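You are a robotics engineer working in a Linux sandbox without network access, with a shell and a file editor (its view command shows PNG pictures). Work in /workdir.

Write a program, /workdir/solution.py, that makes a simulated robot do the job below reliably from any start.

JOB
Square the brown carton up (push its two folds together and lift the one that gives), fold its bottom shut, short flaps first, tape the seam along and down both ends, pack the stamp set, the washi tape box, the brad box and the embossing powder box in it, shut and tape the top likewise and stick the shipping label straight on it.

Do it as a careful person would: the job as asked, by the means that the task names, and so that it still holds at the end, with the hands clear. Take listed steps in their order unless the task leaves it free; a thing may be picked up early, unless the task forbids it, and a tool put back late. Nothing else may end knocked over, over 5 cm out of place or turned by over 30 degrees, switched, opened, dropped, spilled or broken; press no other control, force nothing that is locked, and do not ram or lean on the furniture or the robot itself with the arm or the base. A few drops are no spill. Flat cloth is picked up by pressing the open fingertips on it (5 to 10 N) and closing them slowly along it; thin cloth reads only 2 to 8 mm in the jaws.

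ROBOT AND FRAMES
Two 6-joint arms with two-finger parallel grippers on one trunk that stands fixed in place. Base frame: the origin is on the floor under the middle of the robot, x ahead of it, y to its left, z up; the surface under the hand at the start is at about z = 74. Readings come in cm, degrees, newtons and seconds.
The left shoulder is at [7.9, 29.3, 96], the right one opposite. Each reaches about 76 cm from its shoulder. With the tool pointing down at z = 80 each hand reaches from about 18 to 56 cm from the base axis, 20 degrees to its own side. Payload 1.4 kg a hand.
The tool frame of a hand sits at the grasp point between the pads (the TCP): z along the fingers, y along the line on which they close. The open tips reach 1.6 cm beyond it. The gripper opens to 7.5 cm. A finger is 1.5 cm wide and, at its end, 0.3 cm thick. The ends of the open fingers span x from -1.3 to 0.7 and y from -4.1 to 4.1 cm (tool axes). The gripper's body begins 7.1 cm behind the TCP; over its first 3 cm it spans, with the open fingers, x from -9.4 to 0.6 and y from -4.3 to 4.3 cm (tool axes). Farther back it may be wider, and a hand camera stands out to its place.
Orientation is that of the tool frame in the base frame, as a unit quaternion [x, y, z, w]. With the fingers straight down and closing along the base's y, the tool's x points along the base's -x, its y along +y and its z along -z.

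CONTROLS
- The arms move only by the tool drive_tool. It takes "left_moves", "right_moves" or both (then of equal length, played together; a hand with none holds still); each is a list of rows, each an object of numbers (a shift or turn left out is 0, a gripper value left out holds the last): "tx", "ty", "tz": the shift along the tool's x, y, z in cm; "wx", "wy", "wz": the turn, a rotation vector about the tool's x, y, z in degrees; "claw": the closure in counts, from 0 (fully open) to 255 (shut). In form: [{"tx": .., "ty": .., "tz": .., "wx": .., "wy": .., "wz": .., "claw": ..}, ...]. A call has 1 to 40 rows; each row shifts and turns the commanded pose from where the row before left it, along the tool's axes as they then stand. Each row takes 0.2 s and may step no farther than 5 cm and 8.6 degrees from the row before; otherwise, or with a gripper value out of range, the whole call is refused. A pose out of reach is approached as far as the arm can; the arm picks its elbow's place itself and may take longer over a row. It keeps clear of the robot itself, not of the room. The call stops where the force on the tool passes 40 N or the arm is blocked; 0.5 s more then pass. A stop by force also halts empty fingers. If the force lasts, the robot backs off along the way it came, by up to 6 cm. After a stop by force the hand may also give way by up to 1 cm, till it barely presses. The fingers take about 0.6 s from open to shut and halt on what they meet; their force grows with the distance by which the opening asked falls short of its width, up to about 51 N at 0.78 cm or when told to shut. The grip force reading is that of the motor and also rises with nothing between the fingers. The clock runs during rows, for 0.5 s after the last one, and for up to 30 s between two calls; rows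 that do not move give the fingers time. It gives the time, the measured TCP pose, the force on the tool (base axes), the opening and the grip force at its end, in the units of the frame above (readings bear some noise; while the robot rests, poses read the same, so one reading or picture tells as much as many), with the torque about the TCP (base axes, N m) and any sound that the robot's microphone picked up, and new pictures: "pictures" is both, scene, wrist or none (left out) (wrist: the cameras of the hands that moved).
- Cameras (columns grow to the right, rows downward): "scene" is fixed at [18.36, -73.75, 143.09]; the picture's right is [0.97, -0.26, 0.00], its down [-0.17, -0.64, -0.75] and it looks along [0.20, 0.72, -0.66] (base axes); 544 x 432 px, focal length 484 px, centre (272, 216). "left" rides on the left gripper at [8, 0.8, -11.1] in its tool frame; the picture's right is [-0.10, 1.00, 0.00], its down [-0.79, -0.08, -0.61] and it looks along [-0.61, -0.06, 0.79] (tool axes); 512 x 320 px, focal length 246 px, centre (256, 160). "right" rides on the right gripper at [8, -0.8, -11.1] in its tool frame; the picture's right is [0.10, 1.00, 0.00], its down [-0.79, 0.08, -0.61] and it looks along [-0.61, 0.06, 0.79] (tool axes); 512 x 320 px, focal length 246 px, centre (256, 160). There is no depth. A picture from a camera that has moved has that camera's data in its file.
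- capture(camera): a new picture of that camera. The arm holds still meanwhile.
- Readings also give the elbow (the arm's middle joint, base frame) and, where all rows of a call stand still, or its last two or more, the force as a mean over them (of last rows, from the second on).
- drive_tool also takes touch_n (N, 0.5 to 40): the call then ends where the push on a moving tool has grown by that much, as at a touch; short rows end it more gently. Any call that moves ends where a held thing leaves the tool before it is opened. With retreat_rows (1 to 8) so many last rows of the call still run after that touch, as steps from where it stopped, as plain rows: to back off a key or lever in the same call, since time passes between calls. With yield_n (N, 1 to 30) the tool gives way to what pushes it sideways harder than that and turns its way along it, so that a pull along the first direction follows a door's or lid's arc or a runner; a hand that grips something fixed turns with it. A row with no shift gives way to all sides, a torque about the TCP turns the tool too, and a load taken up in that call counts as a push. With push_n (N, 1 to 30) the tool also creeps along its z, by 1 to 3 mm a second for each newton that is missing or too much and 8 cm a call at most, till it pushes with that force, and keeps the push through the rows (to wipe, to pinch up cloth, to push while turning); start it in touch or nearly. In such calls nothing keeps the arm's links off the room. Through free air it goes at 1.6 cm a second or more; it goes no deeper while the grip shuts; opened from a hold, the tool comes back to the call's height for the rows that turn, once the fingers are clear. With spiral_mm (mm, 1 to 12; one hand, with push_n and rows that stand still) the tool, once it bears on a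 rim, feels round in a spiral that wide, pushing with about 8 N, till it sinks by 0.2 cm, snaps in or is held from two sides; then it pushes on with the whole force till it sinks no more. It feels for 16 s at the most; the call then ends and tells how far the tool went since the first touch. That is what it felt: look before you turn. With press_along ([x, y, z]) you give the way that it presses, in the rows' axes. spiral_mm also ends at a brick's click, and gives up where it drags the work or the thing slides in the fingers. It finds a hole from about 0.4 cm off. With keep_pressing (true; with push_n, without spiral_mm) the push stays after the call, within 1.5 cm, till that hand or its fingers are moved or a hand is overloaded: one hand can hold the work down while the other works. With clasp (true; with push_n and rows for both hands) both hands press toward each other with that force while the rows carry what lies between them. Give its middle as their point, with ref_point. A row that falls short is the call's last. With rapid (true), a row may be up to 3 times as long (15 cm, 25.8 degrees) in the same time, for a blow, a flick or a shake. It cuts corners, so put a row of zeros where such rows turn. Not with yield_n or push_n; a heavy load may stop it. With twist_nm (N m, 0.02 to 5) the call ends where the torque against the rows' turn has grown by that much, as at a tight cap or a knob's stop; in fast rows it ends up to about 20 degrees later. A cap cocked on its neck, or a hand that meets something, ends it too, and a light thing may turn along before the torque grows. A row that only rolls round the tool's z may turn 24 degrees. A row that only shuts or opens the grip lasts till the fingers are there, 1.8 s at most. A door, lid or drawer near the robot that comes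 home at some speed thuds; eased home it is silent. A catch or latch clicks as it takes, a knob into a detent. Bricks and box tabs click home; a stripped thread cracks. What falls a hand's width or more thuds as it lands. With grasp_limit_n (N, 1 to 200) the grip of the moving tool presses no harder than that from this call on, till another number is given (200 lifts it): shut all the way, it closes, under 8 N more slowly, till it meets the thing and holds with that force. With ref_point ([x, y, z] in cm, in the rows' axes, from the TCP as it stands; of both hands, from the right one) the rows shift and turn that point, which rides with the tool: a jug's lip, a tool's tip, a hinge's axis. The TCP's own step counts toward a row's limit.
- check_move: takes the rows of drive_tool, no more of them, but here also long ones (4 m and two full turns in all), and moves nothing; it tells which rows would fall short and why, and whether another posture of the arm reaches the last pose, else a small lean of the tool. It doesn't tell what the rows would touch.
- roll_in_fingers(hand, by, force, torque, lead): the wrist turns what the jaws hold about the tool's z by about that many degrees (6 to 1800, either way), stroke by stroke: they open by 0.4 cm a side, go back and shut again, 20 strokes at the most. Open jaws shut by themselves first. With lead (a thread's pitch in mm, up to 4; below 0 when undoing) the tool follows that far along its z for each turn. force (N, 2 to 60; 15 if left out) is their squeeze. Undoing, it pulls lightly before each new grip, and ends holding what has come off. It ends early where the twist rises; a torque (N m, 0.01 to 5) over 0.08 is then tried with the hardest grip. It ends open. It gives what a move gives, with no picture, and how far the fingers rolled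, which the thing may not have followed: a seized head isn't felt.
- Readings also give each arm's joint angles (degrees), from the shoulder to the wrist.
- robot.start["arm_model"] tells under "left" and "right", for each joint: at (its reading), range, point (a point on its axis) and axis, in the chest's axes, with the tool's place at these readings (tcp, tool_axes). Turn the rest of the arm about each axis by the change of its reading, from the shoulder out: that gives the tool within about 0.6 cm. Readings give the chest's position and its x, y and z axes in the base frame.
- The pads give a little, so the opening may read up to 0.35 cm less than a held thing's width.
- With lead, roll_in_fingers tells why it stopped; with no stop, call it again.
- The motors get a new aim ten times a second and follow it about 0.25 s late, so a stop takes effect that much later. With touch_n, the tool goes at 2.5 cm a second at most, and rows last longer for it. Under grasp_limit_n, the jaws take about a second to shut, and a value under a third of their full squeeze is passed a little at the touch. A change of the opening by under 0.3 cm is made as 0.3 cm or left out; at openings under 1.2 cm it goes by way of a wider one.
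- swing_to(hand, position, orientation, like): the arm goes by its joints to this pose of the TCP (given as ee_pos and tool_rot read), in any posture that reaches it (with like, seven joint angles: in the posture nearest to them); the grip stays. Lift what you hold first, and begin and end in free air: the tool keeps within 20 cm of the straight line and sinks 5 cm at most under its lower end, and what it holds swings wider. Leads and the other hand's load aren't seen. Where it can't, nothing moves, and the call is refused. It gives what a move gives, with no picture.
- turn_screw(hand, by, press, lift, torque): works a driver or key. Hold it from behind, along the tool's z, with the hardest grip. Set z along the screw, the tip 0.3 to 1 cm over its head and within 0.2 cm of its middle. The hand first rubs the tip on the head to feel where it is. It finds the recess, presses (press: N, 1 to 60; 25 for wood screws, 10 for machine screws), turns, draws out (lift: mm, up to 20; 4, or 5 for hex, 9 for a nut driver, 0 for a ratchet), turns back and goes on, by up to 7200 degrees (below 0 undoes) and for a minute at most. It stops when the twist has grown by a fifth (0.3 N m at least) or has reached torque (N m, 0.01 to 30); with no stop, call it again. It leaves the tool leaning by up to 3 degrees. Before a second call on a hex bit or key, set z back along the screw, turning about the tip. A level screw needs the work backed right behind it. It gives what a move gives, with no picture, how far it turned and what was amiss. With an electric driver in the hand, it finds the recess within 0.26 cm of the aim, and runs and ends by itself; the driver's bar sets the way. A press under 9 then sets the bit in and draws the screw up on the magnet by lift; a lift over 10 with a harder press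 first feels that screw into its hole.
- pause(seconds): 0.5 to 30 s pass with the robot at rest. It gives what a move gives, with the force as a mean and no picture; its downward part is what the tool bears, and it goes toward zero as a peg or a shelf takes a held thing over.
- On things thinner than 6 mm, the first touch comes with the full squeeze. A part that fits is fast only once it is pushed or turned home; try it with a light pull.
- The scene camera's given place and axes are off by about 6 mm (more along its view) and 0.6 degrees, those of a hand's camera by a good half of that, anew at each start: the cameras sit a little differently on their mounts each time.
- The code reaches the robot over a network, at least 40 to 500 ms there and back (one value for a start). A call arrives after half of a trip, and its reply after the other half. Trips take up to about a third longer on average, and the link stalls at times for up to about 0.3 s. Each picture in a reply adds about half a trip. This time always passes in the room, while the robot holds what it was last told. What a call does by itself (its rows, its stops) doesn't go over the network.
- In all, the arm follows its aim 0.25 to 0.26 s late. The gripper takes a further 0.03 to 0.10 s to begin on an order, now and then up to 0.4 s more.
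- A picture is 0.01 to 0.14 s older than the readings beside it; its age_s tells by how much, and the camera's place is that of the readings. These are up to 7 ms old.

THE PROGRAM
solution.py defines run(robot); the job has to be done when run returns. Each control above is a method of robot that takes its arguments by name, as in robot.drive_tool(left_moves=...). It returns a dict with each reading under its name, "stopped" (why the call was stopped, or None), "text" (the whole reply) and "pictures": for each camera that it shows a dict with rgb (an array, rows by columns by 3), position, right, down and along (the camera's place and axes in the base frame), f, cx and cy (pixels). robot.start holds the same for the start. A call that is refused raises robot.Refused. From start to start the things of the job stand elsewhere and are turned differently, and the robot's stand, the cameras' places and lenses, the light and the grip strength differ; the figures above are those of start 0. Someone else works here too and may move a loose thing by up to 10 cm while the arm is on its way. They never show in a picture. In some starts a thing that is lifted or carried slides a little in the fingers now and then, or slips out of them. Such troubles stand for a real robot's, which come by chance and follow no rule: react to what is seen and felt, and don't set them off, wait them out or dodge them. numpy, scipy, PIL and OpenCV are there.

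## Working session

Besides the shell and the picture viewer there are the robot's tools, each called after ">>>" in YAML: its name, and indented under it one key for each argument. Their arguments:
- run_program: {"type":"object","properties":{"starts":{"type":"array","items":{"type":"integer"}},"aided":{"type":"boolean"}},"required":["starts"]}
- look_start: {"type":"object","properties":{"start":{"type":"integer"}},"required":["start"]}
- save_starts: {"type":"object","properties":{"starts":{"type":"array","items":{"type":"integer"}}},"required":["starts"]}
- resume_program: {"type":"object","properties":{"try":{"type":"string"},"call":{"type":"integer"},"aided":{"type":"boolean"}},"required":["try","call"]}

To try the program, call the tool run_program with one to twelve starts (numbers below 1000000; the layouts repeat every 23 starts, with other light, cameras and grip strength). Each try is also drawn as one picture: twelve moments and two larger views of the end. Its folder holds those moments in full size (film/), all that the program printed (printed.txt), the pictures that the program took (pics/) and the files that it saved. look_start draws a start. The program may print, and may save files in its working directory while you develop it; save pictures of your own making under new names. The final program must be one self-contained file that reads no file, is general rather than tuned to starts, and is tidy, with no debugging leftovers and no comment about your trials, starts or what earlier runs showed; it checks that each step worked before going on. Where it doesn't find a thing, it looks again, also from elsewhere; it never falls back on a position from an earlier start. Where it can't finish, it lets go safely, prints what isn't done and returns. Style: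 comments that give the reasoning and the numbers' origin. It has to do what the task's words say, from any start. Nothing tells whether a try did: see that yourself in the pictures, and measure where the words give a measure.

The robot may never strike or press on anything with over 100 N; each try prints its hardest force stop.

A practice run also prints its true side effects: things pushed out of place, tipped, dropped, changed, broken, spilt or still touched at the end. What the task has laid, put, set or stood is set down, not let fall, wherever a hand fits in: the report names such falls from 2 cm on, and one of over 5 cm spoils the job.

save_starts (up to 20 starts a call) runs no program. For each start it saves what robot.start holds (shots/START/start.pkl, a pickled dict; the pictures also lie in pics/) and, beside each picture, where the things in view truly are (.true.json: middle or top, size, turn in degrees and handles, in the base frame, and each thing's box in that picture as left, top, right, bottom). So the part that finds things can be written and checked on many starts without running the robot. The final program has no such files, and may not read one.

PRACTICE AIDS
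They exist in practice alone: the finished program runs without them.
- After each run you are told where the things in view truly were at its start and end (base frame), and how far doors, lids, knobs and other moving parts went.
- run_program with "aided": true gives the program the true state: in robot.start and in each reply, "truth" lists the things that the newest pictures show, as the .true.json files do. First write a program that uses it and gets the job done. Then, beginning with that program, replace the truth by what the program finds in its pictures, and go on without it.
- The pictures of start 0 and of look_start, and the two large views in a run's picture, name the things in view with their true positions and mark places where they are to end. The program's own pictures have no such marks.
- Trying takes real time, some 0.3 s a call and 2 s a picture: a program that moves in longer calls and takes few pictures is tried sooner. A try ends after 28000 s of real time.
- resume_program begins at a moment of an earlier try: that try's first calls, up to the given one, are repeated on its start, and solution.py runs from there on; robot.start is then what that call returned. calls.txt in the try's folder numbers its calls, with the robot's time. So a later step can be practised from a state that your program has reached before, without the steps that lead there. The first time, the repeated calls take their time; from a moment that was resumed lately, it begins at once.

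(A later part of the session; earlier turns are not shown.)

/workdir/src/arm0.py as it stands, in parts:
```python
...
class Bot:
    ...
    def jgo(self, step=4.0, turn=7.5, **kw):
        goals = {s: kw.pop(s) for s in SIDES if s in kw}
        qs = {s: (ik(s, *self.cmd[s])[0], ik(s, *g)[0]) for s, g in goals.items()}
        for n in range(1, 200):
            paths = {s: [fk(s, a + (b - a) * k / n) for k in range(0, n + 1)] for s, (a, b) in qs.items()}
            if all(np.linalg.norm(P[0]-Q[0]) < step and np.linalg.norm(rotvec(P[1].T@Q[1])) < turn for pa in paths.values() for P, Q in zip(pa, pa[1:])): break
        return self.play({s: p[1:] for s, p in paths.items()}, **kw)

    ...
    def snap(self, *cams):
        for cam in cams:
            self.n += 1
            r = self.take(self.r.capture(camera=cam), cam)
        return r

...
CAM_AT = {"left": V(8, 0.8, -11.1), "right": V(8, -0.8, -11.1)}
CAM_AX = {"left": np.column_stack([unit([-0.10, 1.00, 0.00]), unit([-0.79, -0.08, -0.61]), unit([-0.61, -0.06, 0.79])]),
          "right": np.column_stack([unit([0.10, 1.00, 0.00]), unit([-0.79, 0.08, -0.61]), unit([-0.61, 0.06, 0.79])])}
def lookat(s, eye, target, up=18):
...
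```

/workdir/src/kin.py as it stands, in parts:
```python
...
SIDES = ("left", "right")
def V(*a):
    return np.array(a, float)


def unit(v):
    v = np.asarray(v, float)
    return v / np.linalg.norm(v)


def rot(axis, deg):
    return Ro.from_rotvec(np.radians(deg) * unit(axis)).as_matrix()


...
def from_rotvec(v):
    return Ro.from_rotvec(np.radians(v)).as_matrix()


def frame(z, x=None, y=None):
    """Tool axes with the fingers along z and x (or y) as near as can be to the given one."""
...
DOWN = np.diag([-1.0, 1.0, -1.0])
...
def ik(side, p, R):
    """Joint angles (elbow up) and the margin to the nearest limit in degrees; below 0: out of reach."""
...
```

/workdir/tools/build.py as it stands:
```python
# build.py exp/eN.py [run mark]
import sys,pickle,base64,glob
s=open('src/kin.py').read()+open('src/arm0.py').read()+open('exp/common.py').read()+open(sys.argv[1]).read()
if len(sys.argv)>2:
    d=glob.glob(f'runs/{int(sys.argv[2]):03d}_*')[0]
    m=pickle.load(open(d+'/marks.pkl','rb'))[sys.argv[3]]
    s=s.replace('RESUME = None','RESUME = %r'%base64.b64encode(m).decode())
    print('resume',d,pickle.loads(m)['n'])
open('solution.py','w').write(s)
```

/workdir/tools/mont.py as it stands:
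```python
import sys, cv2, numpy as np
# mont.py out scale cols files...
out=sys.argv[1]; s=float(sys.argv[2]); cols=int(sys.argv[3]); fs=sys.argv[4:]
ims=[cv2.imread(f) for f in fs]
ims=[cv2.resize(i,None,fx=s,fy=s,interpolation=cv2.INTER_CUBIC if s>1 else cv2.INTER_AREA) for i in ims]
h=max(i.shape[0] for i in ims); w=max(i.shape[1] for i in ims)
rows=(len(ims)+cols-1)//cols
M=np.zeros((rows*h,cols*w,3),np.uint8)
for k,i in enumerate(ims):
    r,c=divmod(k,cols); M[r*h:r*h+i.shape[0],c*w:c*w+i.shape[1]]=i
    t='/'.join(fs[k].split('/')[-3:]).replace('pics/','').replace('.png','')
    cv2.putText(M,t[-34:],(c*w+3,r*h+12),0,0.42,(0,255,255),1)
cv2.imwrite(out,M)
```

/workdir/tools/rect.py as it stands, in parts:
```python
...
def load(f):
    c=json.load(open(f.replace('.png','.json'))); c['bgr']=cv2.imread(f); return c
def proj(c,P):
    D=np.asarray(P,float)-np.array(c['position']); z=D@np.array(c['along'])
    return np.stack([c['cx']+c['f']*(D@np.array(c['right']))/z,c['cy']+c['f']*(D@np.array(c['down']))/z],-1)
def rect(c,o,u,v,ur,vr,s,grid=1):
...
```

View /workdir/runs/017_start16/film.png

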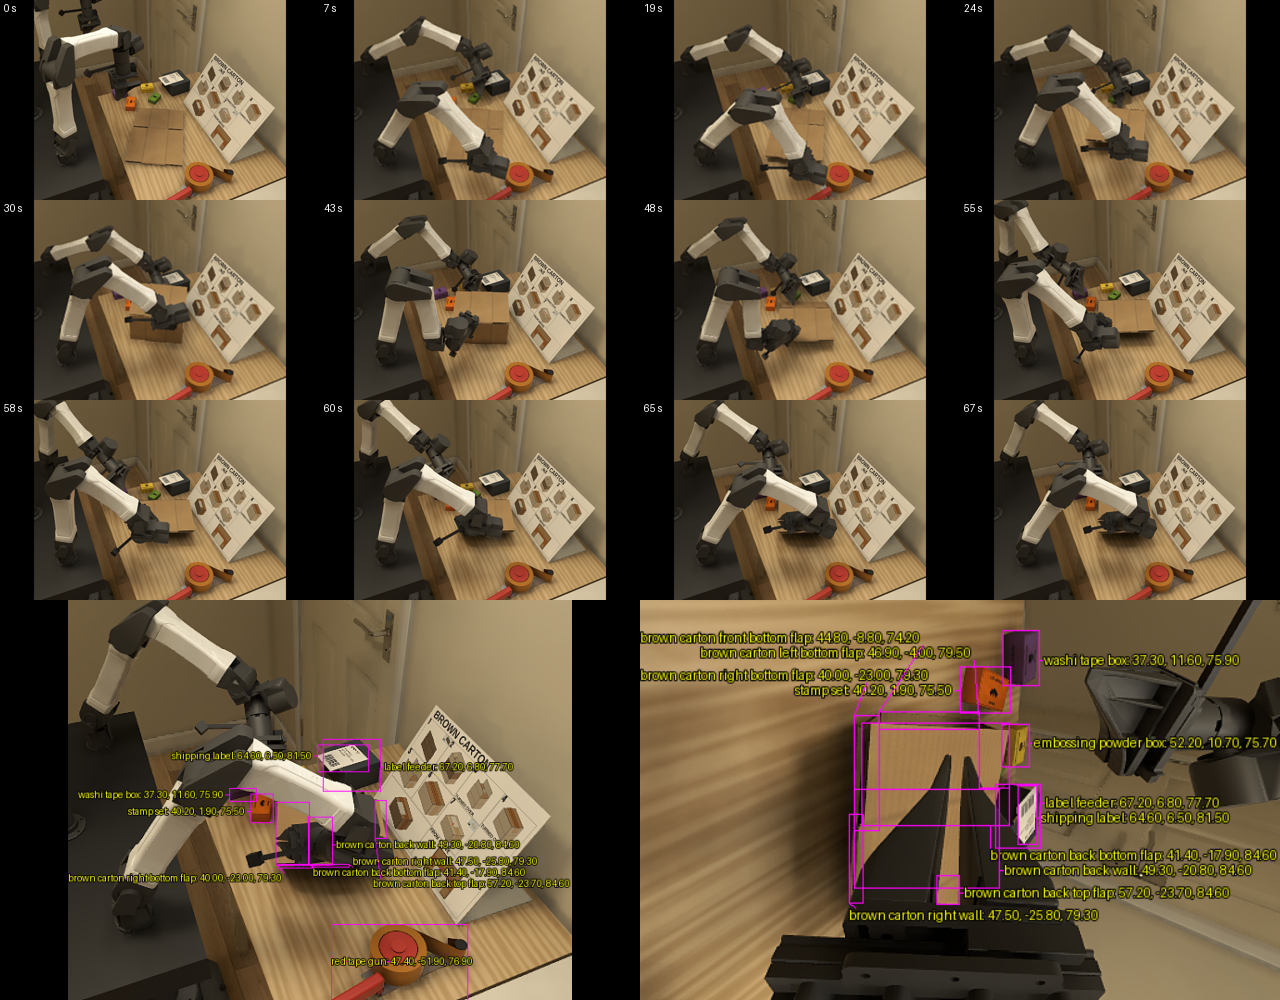

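```bash
cd /workdir && pip list 2>/dev/null | grep -i -E "mujoco|numba|matplotlib|trimesh|torch|scikit|pybullet"; cat tools/rect.py; python - <<'E'
import sys,json,cv2,numpy as np
sys.path.insert(0,'src'); from kin import *
exec(open('src/arm0.py').read().split('CAM_AT =')[1].join(['CAM_AT =','']).split('def lookat')[0])
outs=[]
for f,s in (('runs/015_start0/pics/002_right','right'),('runs/015_start0/pics/014_left','left')):
    j=json.load(open(f+'.json')); im=cv2.imread(f+'.png'); 
    im=(255*(im/255.)**.55).astype(np.uint8)
    k=40; ys=np.arange(-8,8,1/k); zs=np.arange(3,-11,-1/k)
    Yg,Zg=np.meshgrid(ys,zs); P=np.stack([np.full_like(Yg,.6),Yg,Zg],-1)-CAM_AT[s]
    c=P@CAM_AX[s]; F=j.get('f',246)
    o=cv2.remap(im,(256+F*c[...,0]/c[...,2]).astype('f4'),(160+F*c[...,1]/c[...,2]).astype('f4'),cv2.INTER_CUBIC)
    for y in range(-8,8):
        for z in range(-11,3): cv2.circle(o,(int((y+8)*k),int((3-z)*k)),2 if y and z else 3,(0,255,0) if y and z else (0,0,255),-1)
    outs.append(o); print({a:b for a,b in j.items()})
cv2.imwrite('v/m.png',np.hstack(outs))
E
```

```text
import sys,json; sys.path.insert(0,'/workdir/src')
from kin import *
def load(f):
    c=json.load(open(f.replace('.png','.json'))); c['bgr']=cv2.imread(f); return c
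def proj(c,P):
    D=np.asarray(P,float)-np.array(c['position']); z=D@np.array(c['along'])
    return np.stack([c['cx']+c['f']*(D@np.array(c['right']))/z,c['cy']+c['f']*(D@np.array(c['down']))/z],-1)
def rect(c,o,u,v,ur,vr,s,grid=1):
    U,W=np.meshgrid(np.arange(ur[0],ur[1],1/s),np.arange(vr[1],vr[0],-1/s))
    p=proj(c,o+U[...,None]*u+W[...,None]*v).astype(np.float32)-0.5
    im=cv2.remap(c['bgr'],p[...,0],p[...,1],cv2.INTER_CUBIC)
    if grid:
        for a in range(int(np.ceil(ur[0])),int(ur[1])+1,grid):
            for b in range(int(np.ceil(vr[0])),int(vr[1])+1,grid):
                cv2.circle(im,(int((a-ur[0])*s),int((vr[1]-b)*s)),2 if a%5==0 and b%5==0 else 0,(0,0,255) if a==0 and b==0 else (255,255,0),-1)
    return im
{'position': [26.03, -24.72, 108.62], 'right': [-0.0894, 0.996, 0.0011], 'down': [0.7964, 0.0708, 0.6007], 'along': [0.5982, 0.0546, -0.7995], 'f': 246.0, 'cx': 256.0, 'cy': 160.0, 'age_s': 0.028}
{'position': [21.62, 7.4, 84.23], 'right': [0.0137, 0.7809, -0.6246], 'down': [0.7105, 0.432, 0.5555], 'along': [0.7036, -0.4514, -0.5489], 'f': 246.0, 'cx': 256.0, 'cy': 160.0, 'age_s': 0.045}
```

View /workdir/v/m.png

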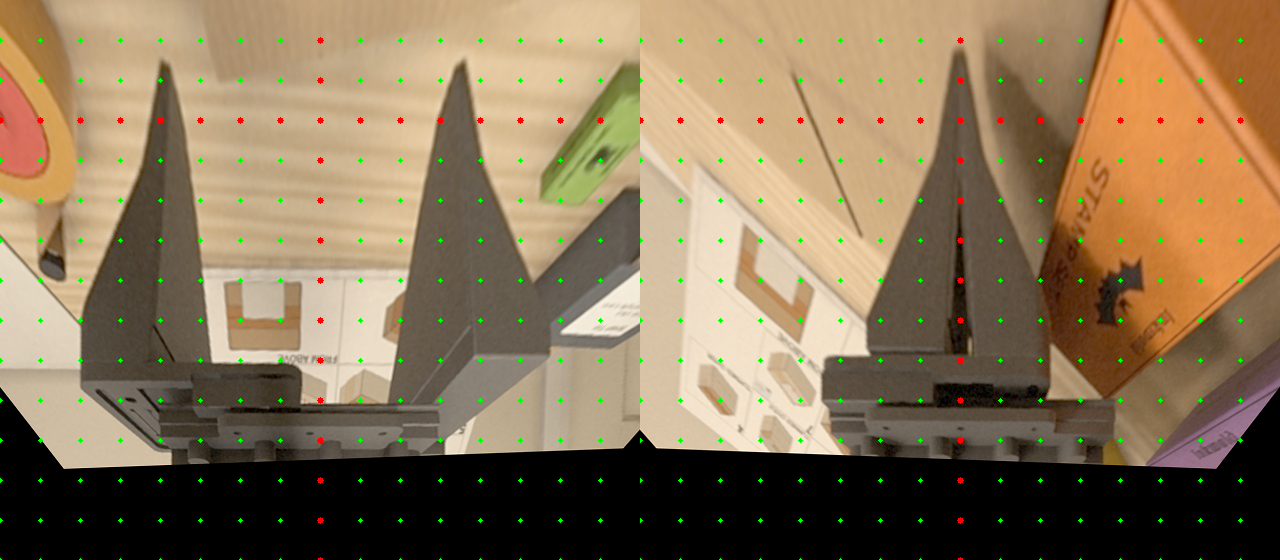

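```bash
cd /workdir && python - <<'E'
import sys,json,cv2,numpy as np,pickle,glob
sys.path.insert(0,'src'); sys.path.insert(0,'tools'); from kin import *; from rect import *
outs=[]
cands=[]
for run in ('015_start0','016_start16','017_start16','014_start12','012_start12'):
    L=pickle.load(open(f'runs/{run}/log.pkl','rb'))
    for i,e in enumerate(L):
        for cam,c in (e['r'].get('pictures') or {}).items():
            for s in SIDES:
                if s==cam or s+'_ee_pos' not in e['last']: continue
                p=V(*e['last'][s+'_ee_pos']); R=Ro.from_quat(e['last'][s+'_tool_rot']).as_matrix()
                mid=p+R@V(-2,0,-8); v=mid-V(*c['position']); u=proj(c,mid)
                if v@V(*c['along'])>0 and 30<u[0]<480 and 30<u[1]<(400 if cam=='scene' else 220):
                    cands.append((abs(unit(v)@R[:,1]),np.linalg.norm(v)/c['f'],run,i,cam,s,c,p,R))
cands=[c for c in cands if c[0]>.85]; cands.sort(key=lambda c:c[1]/c[0]**4)
seen=set()
for k in cands:
    if (k[2],k[4],k[5]) in seen: continue
    seen.add((k[2],k[4],k[5])); print(k[:6]); c=dict(k[6]); c['bgr']=(255*(c['rgb'][...,::-1]/255.)**.6).astype(np.uint8)
    outs.append(rect(c,k[7],k[8][:,0],k[8][:,2],(-14,12),(-28,4),15))
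    if len(outs)==4: break
cv2.imwrite('v/m.png',np.hstack(outs))
E
```

```text
(np.float64(0.9596845796825331), np.float64(0.1403800806850713), '016_start16', 45, 'right', 'left')
(np.float64(0.8771420634435925), np.float64(0.13621030743270002), '017_start16', 21, 'right', 'left')
(np.float64(0.9756731310840192), np.float64(0.20889589918436424), '015_start0', 11, 'scene', 'left')
(np.float64(0.995700302336342), np.float64(0.23345488400213782), '016_start16', 47, 'scene', 'left')
```

View /workdir/v/m.png

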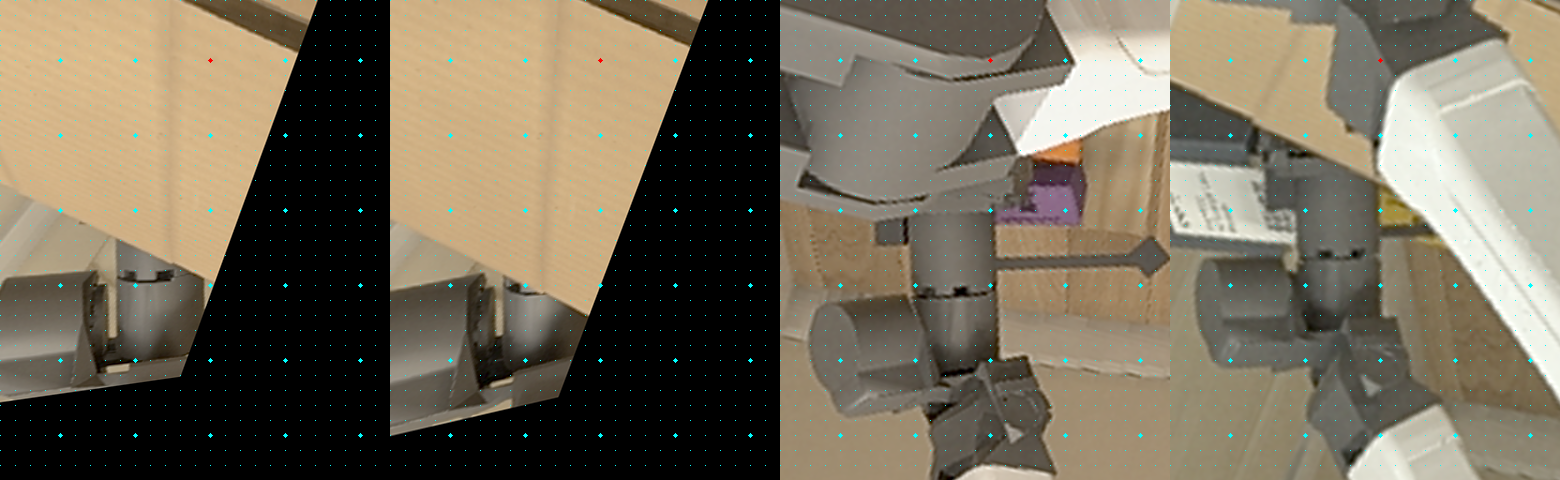

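```bash
cd /workdir && cat > exp/e9.py <<'E'

def main(b):
    # side views of the left hand from the right camera
    Rl=rot(X,-20)@DOWN
    b.jgo(left=(V(34,6,90),Rl),right=lookat('right',V(30,-22,96),V(38,9,97),up=25),claw={'left':255,'right':0}); b.snap('right','scene')
    b.jgo(left=(V(34,6,90),rot(Z,-60)@DOWN)); b.snap('right')
    b.jgo(left=(V(32,20,98),DOWN),right=(V(32,-25,98),DOWN),claw=0)
    rng=np.random.default_rng(1)
    items=np.mean([b.truth[n]['centre'] for n in ('stamp set','washi tape box','brad box','embossing powder box') if n in b.truth],0)
    for s in SIDES:
        k=0
        while k<22:
            eye=items+V(rng.uniform(-22,2),rng.uniform(-10,22) if s=='left' else rng.uniform(-35,0),rng.uniform(20,34))
            tgt=items+V(rng.uniform(-4,4),rng.uniform(-8,2),0)
            ray=CAM_AX[s]@V(0,-math.sin(.3),math.cos(.3))
            R=frame(tgt-eye,x=-X)@rot(Z,rng.uniform(-80,80))@frame(ray,x=X).T; p=eye-R@CAM_AT[s]
            if ik(s,p,R)[1]<6 or p[2]<86 or p[0]<24 or p[0]>50 or (p-R@V(9,0,8))[2]<86: continue
            k+=1
            b.jgo(**{s:(p,R)},quiet=True); b.snap(s)
        b.jgo(**{s:(V(28,30 if s=='left' else -30,100),DOWN)},quiet=True)
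E
python tools/build.py exp/e9.py
```

```text
(no output)
```

>>> run_program:
  starts: [13,36]
  aided: true

```text
start 13: the program ran to its end; ended at 143 s after 96 calls; force stops 0; side effects: none; picture: runs/018_start13/film.png
truly, at the start (base frame, cm): brown carton middle [36.8, -6.3, 74.2], turned -91.0 degrees; stamp set middle [31.6, 10.8, 75.5], turned -42.0 degrees; brown carton inside top [32.6, -6.2, 81.3], turned -91.0 degrees; washi tape box middle [28.4, 20.3, 75.9], turned 1.0 degrees; brad box middle [46.5, 8.0, 75.2], turned 86.0 degrees; embossing powder box middle [46.3, 18.0, 75.7], turned 12.0 degrees; shipping label middle [56.2, 17.2, 81.5], turned -87.0 degrees; brown carton left bottom flap middle [28.9, -3.1, 74.8], turned to 0.0 degrees (shut 90.0, open 0.0); brown carton front bottom flap middle [28.4, -6.1, 74.2], turned to 0.0 degrees (shut 90.0, open 0.0); brown carton back bottom flap middle [28.1, -20.1, 75.1], turned to 0.0 degrees (shut 90.0, open 0.0); brown carton left wall middle [36.9, -3.3, 74.8], turned to 2.0 degrees (shut 90.0, open 0.0); brown carton right bottom flap middle [28.4, -23.1, 74.4], turned to -0.0 degrees (shut 90.0, open 0.0); brown carton back wall middle [36.5, -20.3, 75.1], turned to 178.0 degrees (shut 90.0, open 0.0); brown carton right wall middle [36.4, -23.3, 74.4], turned to 2.0 degrees (shut 90.0, open 0.0); brown carton left top flap middle [44.9, -3.5, 74.8], turned to 0.0 degrees (shut 90.0, open 0.0); brown carton front top flap middle [45.2, -6.5, 74.2], turned to 0.0 degrees (shut 90.0, open 0.0)
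truly, at the end (base frame, cm): brown carton middle [36.8, -6.3, 74.2], turned -91.0 degrees; stamp set middle [31.6, 10.8, 75.5], turned -42.0 degrees; brown carton inside top [32.6, -6.2, 81.3], turned -91.0 degrees; washi tape box middle [28.4, 20.3, 75.9], turned 1.0 degrees; brad box middle [46.5, 8.0, 75.2], turned 86.0 degrees; embossing powder box middle [46.3, 18.0, 75.7], turned 12.0 degrees; shipping label middle [56.2, 17.2, 81.5], turned -87.0 degrees; brown carton right bottom flap middle [28.4, -23.1, 74.4], turned to -0.0 degrees (shut 90.0, open 0.0); brown carton back bottom flap middle [28.1, -20.1, 75.1], turned to 0.0 degrees (shut 90.0, open 0.0); brown carton right wall middle [36.4, -23.3, 74.4], turned to 2.0 degrees (shut 90.0, open 0.0); brown carton back wall middle [36.5, -20.3, 75.1], turned to 178.0 degrees (shut 90.0, open 0.0); red tape gun middle [42.4, -41.9, 76.9], turned 10.0 degrees; brown carton right top flap middle [44.4, -23.5, 74.4], turned to -0.0 degrees (shut 90.0, open 0.0); brown carton back top flap middle [44.8, -20.5, 75.1], turned to 0.0 degrees (shut 90.0, open 0.0); brown carton front bottom flap middle [28.4, -6.1, 74.2], turned to 0.0 degrees (shut 90.0, open 0.0); brown carton left bottom flap middle [28.9, -3.1, 74.8], turned to 0.0 degrees (shut 90.0, open 0.0)
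truly, parts that move: brown carton left bottom flap turns from 90 (shut) to 0 (open) degrees: 0 at the start, 0 to 0 on the way, 0 at the end; brown carton front bottom flap turns from 90 (shut) to 0 (open) degrees: 0 at the start, 0 to 0 on the way, 0 at the end; brown carton back bottom flap turns from 90 (shut) to 0 (open) degrees: 0 at the start, 0 to 0 on the way, 0 at the end; brown carton left wall turns from 90 (shut) to 0 (open) degrees: 2 at the start, 2 to 2 on the way, 2 at the end; brown carton right bottom flap turns from 90 (shut) to 0 (open) degrees: -0 at the start, -0 to -0 on the way, -0 at the end; brown carton back wall turns from 90 (shut) to 0 (open) degrees: 178 at the start, 178 to 178 on the way, 178 at the end; brown carton right wall turns from 90 (shut) to 0 (open) degrees: 2 at the start, 2 to 2 on the way, 2 at the end; brown carton left top flap turns from 90 (shut) to 0 (open) degrees: 0 at the start, 0 to 0 on the way, 0 at the end
#1 l t 3.7 cmd [34.  6. 90.] err [0.18 0.04 0.55] [ 0.3 -0.9  0. ] F [0.8, 0.7, 1.0] w 0.0 q [30 21 99 49 73 31]
#1 r t 3.7 cmd [ 35.2 -10.5 101.3] err [ 0.15  0.16 -0.15] [-0.4  0.8 -0.1] F [2.4, 0.8, 0.1] w 7.5 q [  8  -4 133  -6  20  -1]
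#4 l t 7.0 cmd [34.  6. 90.] err [-0.05  0.03  0.14] [-0.5  0.1  0.7] F [-1.6, 2.5, -1.6] w 0.0 q [ 42  32  81  66  90 -17]
#6 l t 10.8 cmd [32. 20. 98.] err [ 0.31 -0.28 -0.21] [ 0.2  0.1 -0.7] F [2.1, -1.5, 1.6] w 7.46 q [19 11 92 76 90 18]
#6 r t 10.8 cmd [ 32. -25.  98.] err [-0.1  -0.13 -0.02] [ 0.3 -0.2  0.1] F [-2.1, -0.4, -1.9] w 7.5 q [ 9  7 97 76 90  9]

start 36: the program ran to its end; ended at 129 s after 96 calls; force stops 0; side effects: none; picture: runs/018_start36/film.png
truly, at the start (base frame, cm): brown carton middle [36.8, -6.3, 74.2], turned -91.0 degrees; stamp set middle [31.6, 10.8, 75.5], turned -42.0 degrees; brown carton inside top [32.6, -6.2, 81.3], turned -91.0 degrees; washi tape box middle [28.4, 20.3, 75.9], turned 1.0 degrees; brad box middle [46.5, 8.0, 75.2], turned 86.0 degrees; embossing powder box middle [46.3, 18.0, 75.7], turned 12.0 degrees; shipping label middle [56.2, 17.2, 81.5], turned -87.0 degrees; brown carton front bottom flap middle [28.4, -6.1, 74.2], turned to 0.0 degrees (shut 90.0, open 0.0); brown carton left bottom flap middle [28.9, -3.1, 74.8], turned to 0.0 degrees (shut 90.0, open 0.0); brown carton back bottom flap middle [28.1, -20.1, 75.1], turned to 0.0 degrees (shut 90.0, open 0.0); brown carton left wall middle [36.9, -3.3, 74.8], turned to 2.0 degrees (shut 90.0, open 0.0); brown carton back wall middle [36.5, -20.3, 75.1], turned to 178.0 degrees (shut 90.0, open 0.0); brown carton right bottom flap middle [28.4, -23.1, 74.4], turned to -0.0 degrees (shut 90.0, open 0.0); brown carton right wall middle [36.4, -23.3, 74.4], turned to 2.0 degrees (shut 90.0, open 0.0); brown carton left top flap middle [44.9, -3.5, 74.8], turned to 0.0 degrees (shut 90.0, open 0.0); brown carton front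 top flap middle [45.2, -6.5, 74.2], turned to 0.0 degrees (shut 90.0, open 0.0)
truly, at the end (base frame, cm): brown carton middle [36.8, -6.3, 74.2], turned -91.0 degrees; stamp set middle [31.6, 10.8, 75.5], turned -42.0 degrees; brown carton inside top [32.6, -6.2, 81.3], turned -91.0 degrees; washi tape box middle [28.4, 20.3, 75.9], turned 1.0 degrees; brad box middle [46.5, 8.0, 75.2], turned 86.0 degrees; embossing powder box middle [46.3, 18.0, 75.7], turned 12.0 degrees; shipping label middle [56.2, 17.2, 81.5], turned -87.0 degrees; brown carton right bottom flap middle [28.4, -23.1, 74.4], turned to -0.0 degrees (shut 90.0, open 0.0); brown carton back bottom flap middle [28.1, -20.1, 75.1], turned to 0.0 degrees (shut 90.0, open 0.0); brown carton right wall middle [36.4, -23.3, 74.4], turned to 2.0 degrees (shut 90.0, open 0.0); brown carton back wall middle [36.5, -20.3, 75.1], turned to 178.0 degrees (shut 90.0, open 0.0); red tape gun middle [42.4, -41.9, 76.9], turned 10.0 degrees; brown carton right top flap middle [44.4, -23.5, 74.4], turned to -0.0 degrees (shut 90.0, open 0.0); brown carton back top flap middle [44.8, -20.5, 75.1], turned to 0.0 degrees (shut 90.0, open 0.0); brown carton front bottom flap middle [28.4, -6.1, 74.2], turned to 0.0 degrees (shut 90.0, open 0.0); brown carton left bottom flap middle [28.9, -3.1, 74.8], turned to 0.0 degrees (shut 90.0, open 0.0)
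truly, parts that move: brown carton front bottom flap turns from 90 (shut) to 0 (open) degrees: 0 at the start, 0 to 0 on the way, 0 at the end; brown carton left bottom flap turns from 90 (shut) to 0 (open) degrees: 0 at the start, 0 to 0 on the way, 0 at the end; brown carton back bottom flap turns from 90 (shut) to 0 (open) degrees: 0 at the start, 0 to 0 on the way, 0 at the end; brown carton left wall turns from 90 (shut) to 0 (open) degrees: 2 at the start, 2 to 2 on the way, 2 at the end; brown carton back wall turns from 90 (shut) to 0 (open) degrees: 178 at the start, 178 to 178 on the way, 178 at the end; brown carton right bottom flap turns from 90 (shut) to 0 (open) degrees: -0 at the start, -0 to -0 on the way, -0 at the end; brown carton right wall turns from 90 (shut) to 0 (open) degrees: 2 at the start, 2 to 2 on the way, 2 at the end; brown carton left top flap turns from 90 (shut) to 0 (open) degrees: 0 at the start, 0 to 0 on the way, 0 at the end
#1 l t 3.4 cmd [34.  6. 90.] err [0.1  0.19 0.41] [ 0.5 -0.6 -0.2] F [-1.1, 0.5, 1.0] w 0.0 q [29 21 99 49 73 31]
#1 r t 3.4 cmd [ 35.2 -10.5 101.3] err [ 0.2   0.15 -0.  ] [-0.5  0.6 -0.2] F [1.1, 1.3, -0.5] w 7.49 q [  8  -4 132  -6  20  -1]
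#4 l t 6.2 cmd [34.  6. 90.] err [ 0.   -0.02  0.14] [-0.8 -0.1  0.6] F [-0.4, 0.6, -0.5] w 0.0 q [ 42  32  81  66  89 -17]
#6 l t 9.7 cmd [32. 20. 98.] err [ 0.33 -0.31 -0.22] [ 0.1 -0.1 -0.8] F [2.7, -0.6, 0.2] w 7.49 q [19 11 93 76 90 18]
#6 r t 9.7 cmd [ 32. -25.  98.] err [-0.15 -0.18 -0.07] [ 0.5 -0.2  0. ] F [-1.7, -0.9, -2.0] w 7.49 q [ 9  7 97 76 90  9]
```

```bash
cd /workdir && cat > tools/truecam.py <<'E'
import sys,pickle,itertools; sys.path.insert(0,'/workdir/src')
from kin import *
np.set_printoptions(precision=2,suppress=True,linewidth=200)
S8=np.array(list(itertools.product((-.5,.5),repeat=3)))
def corners(t):
    n=t['name']
    if n in('stamp set','washi tape box','brad box','embossing powder box','label feeder'):
        return V(*t['centre'])+(S8*t['size'])@rot(Z,t['yaw']).T
def camR(c): return np.column_stack([unit(c['right']),unit(c['down']),unit(c['along'])])
def obs(e,cam):
    c=e['r']['pictures'][cam]; H,W=c['rgb'].shape[:2]; out=[]
    for t in e['r']['truth']:
        P=corners(t); b=t.get('box')
        if P is None or not b: continue
        ok=np.array([b[0]>0,b[1]>0,b[2]<W-1,b[3]<H-1])
        out.append((P,V(*b),ok))
    return out
def resid(p,R,c,ob):
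    r=[]
    for P,b,ok in ob:
        D=(P-p)@R; u=D[:,:2]/D[:,2:]*c['f']+[c['cx'],c['cy']]
        r+=list((np.r_[u.min(0),u.max(0)]-b)[ok])
    return np.array(r)
if __name__=='__main__':
    L=pickle.load(open(sys.argv[1]+'/log.pkl','rb'))
    for e in L:
        cam=e['tag']
        if cam not in('left','right','scene'): continue
        c=e['r']['pictures'][cam]; ob=obs(e,cam)
        if sum(o[2].sum() for o in ob)<11: continue
        p0,R0=V(*c['position']),camR(c)
        s=least_squares(lambda x:resid(p0+x[:3],from_rotvec(x[3:])@R0,c,ob),np.zeros(6))
        print(e['n'],cam,len(s.fun),'dp',s.x[:3],'dw',s.x[3:],'rms %.2f'%s.fun.std(),'raw %.1f'%np.abs(resid(p0,R0,c,ob)).mean(), np.round(e['last'].get(cam+'_joint angles',[0])).astype(int))
E
python tools/truecam.py runs/018_start13; python - <<'E'
import sys,json,cv2,numpy as np,pickle,glob
sys.path.insert(0,'src'); sys.path.insert(0,'tools'); from kin import *; from rect import *
L=pickle.load(open('runs/018_start13/log.pkl','rb')); outs=[]
for i in (2,5):
    e=L[i]; c=dict(e['r']['pictures']['right']); s='left'
    p=V(*e['last'][s+'_ee_pos']); R=Ro.from_quat(e['last'][s+'_tool_rot']).as_matrix()
    c['bgr']=(255*(c['rgb'][...,::-1]/255.)**.6).astype(np.uint8)
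    outs.append(rect(c,p,R[:,0],R[:,2],(-14,12),(-24,4),24))
cv2.imwrite('v/m.png',np.hstack(outs))
E
```

```text
(no output)
```

View /workdir/v/m.png

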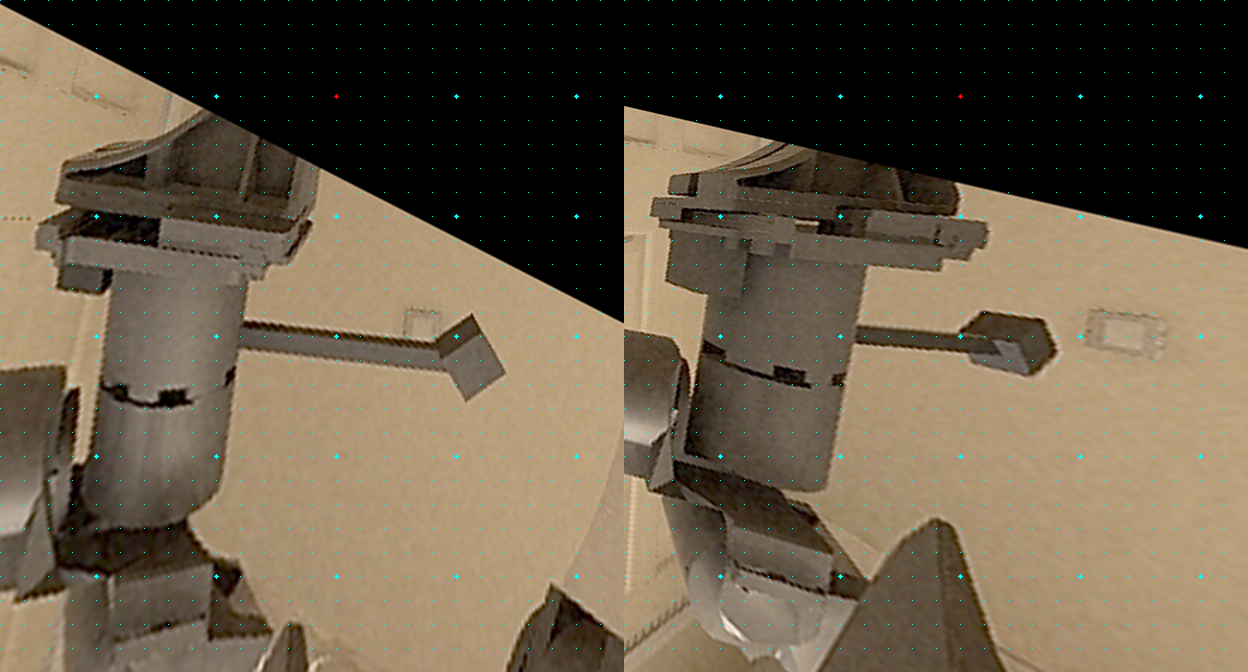

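```bash
cd /workdir && python - <<'E'
import pickle
L=pickle.load(open('runs/018_start13/log.pkl','rb'))
for e in L[8:14]:
    print(e['tag'],e['n'],list(e['r'].keys())[:6]); 
    if e['tag']: print([t for t in e['r']['truth'] if 'box' in t['name'] or 'set' in t['name']])
E
ls runs/018_start13/pics | head -12; ls runs/018_start13
```

```text
left 8 ['stopped', 'taken', 'truth', 'pictures']
[{'name': 'stamp set', 'centre': [31.6, 10.8, 75.5], 'size': [7.8, 4.8, 3.0], 'yaw': -42.0, 'tilt': 0, 'foot_top_z': [74.0, 77.0]}, {'name': 'washi tape box', 'centre': [28.4, 20.3, 75.9], 'size': [7.2, 4.6, 3.8], 'yaw': 1.0, 'tilt': 0, 'foot_top_z': [74.0, 77.8]}, {'name': 'brad box', 'centre': [46.5, 8.0, 75.2], 'size': [6.4, 4.2, 2.4], 'yaw': 86.0, 'tilt': 0, 'foot_top_z': [74.0, 76.4]}, {'name': 'embossing powder box', 'centre': [46.3, 18.0, 75.7], 'size': [6.8, 4.4, 3.4], 'yaw': 12.0, 'tilt': 0, 'foot_top_z': [74.0, 77.4]}]
 9 ['stopped', 'time_s', 'left_ee_pos', 'left_tool_rot', 'left_contact_force', 'left_wrist_torque']
left 10 ['stopped', 'taken', 'truth', 'pictures']
[{'name': 'stamp set', 'centre': [31.6, 10.8, 75.5], 'size': [7.8, 4.8, 3.0], 'yaw': -42.0, 'tilt': 0, 'foot_top_z': [74.0, 77.0]}, {'name': 'washi tape box', 'centre': [28.4, 20.3, 75.9], 'size': [7.2, 4.6, 3.8], 'yaw': 1.0, 'tilt': 0, 'foot_top_z': [74.0, 77.8]}, {'name': 'brad box', 'centre': [46.5, 8.0, 75.2], 'size': [6.4, 4.2, 2.4], 'yaw': 86.0, 'tilt': 0, 'foot_top_z': [74.0, 76.4]}, {'name': 'embossing powder box', 'centre': [46.3, 18.0, 75.7], 'size': [6.8, 4.4, 3.4], 'yaw': 12.0, 'tilt': 0, 'foot_top_z': [74.0, 77.4]}]
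 11 ['stopped', 'time_s', 'left_ee_pos', 'left_tool_rot', 'left_contact_force', 'left_wrist_torque']
left 12 ['stopped', 'taken', 'truth', 'pictures']
[{'name': 'stamp set', 'centre': [31.6, 10.8, 75.5], 'size': [7.8, 4.8, 3.0], 'yaw': -42.0, 'tilt': 0, 'foot_top_z': [74.0, 77.0]}, {'name': 'washi tape box', 'centre': [28.4, 20.3, 75.9], 'size': [7.2, 4.6, 3.8], 'yaw': 1.0, 'tilt': 0, 'foot_top_z': [74.0, 77.8]}, {'name': 'brad box', 'centre': [46.5, 8.0, 75.2], 'size': [6.4, 4.2, 2.4], 'yaw': 86.0, 'tilt': 0, 'foot_top_z': [74.0, 76.4]}, {'name': 'embossing powder box', 'centre': [46.3, 18.0, 75.7], 'size': [6.8, 4.4, 3.4], 'yaw': 12.0, 'tilt': 0, 'foot_top_z': [74.0, 77.4]}]
 13 ['stopped', 'time_s', 'left_ee_pos', 'left_tool_rot', 'left_contact_force', 'left_wrist_torque']
000_left.json
000_left.png
000_right.json
000_right.png
000_scene.json
000_scene.png
002_right.json
002_right.png
003_scene.json
003_scene.png
005_right.json
005_right.png
calls.txt
film
film.png
log.pkl
marks.pkl
pics
printed.txt
solution.py
```

```bash
cd /workdir && python tools/mont.py v/m.png .75 4 $(ls runs/018_start13/pics/*_left.png | sed -n 2,7p) $(ls runs/018_start36/pics/*_right.png | sed -n 5,10p); python - <<'E'
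import sys,pickle,cv2; sys.path.insert(0,'tools'); from truecam import *
for run in ('018_start13','018_start36'):
  L=pickle.load(open(f'runs/{run}/log.pkl','rb'))
  for e in (L[0],):
    for cam,c in e['r']['pictures'].items():
        hsv=cv2.cvtColor(c['rgb'],cv2.COLOR_RGB2HSV); print(run,cam,np.median(c['rgb'].reshape(-1,3),0),c['f'])
E
```

```text
018_start13 scene [139. 109.  69.] 593.5
018_start13 right [141. 100.  61.] 246.0
018_start13 left [117.  91.  58.] 246.0
018_start36 scene [145. 109.  67.] 556.5
018_start36 right [124.  89.  50.] 246.0
018_start36 left [98. 75. 44.] 246.0
```

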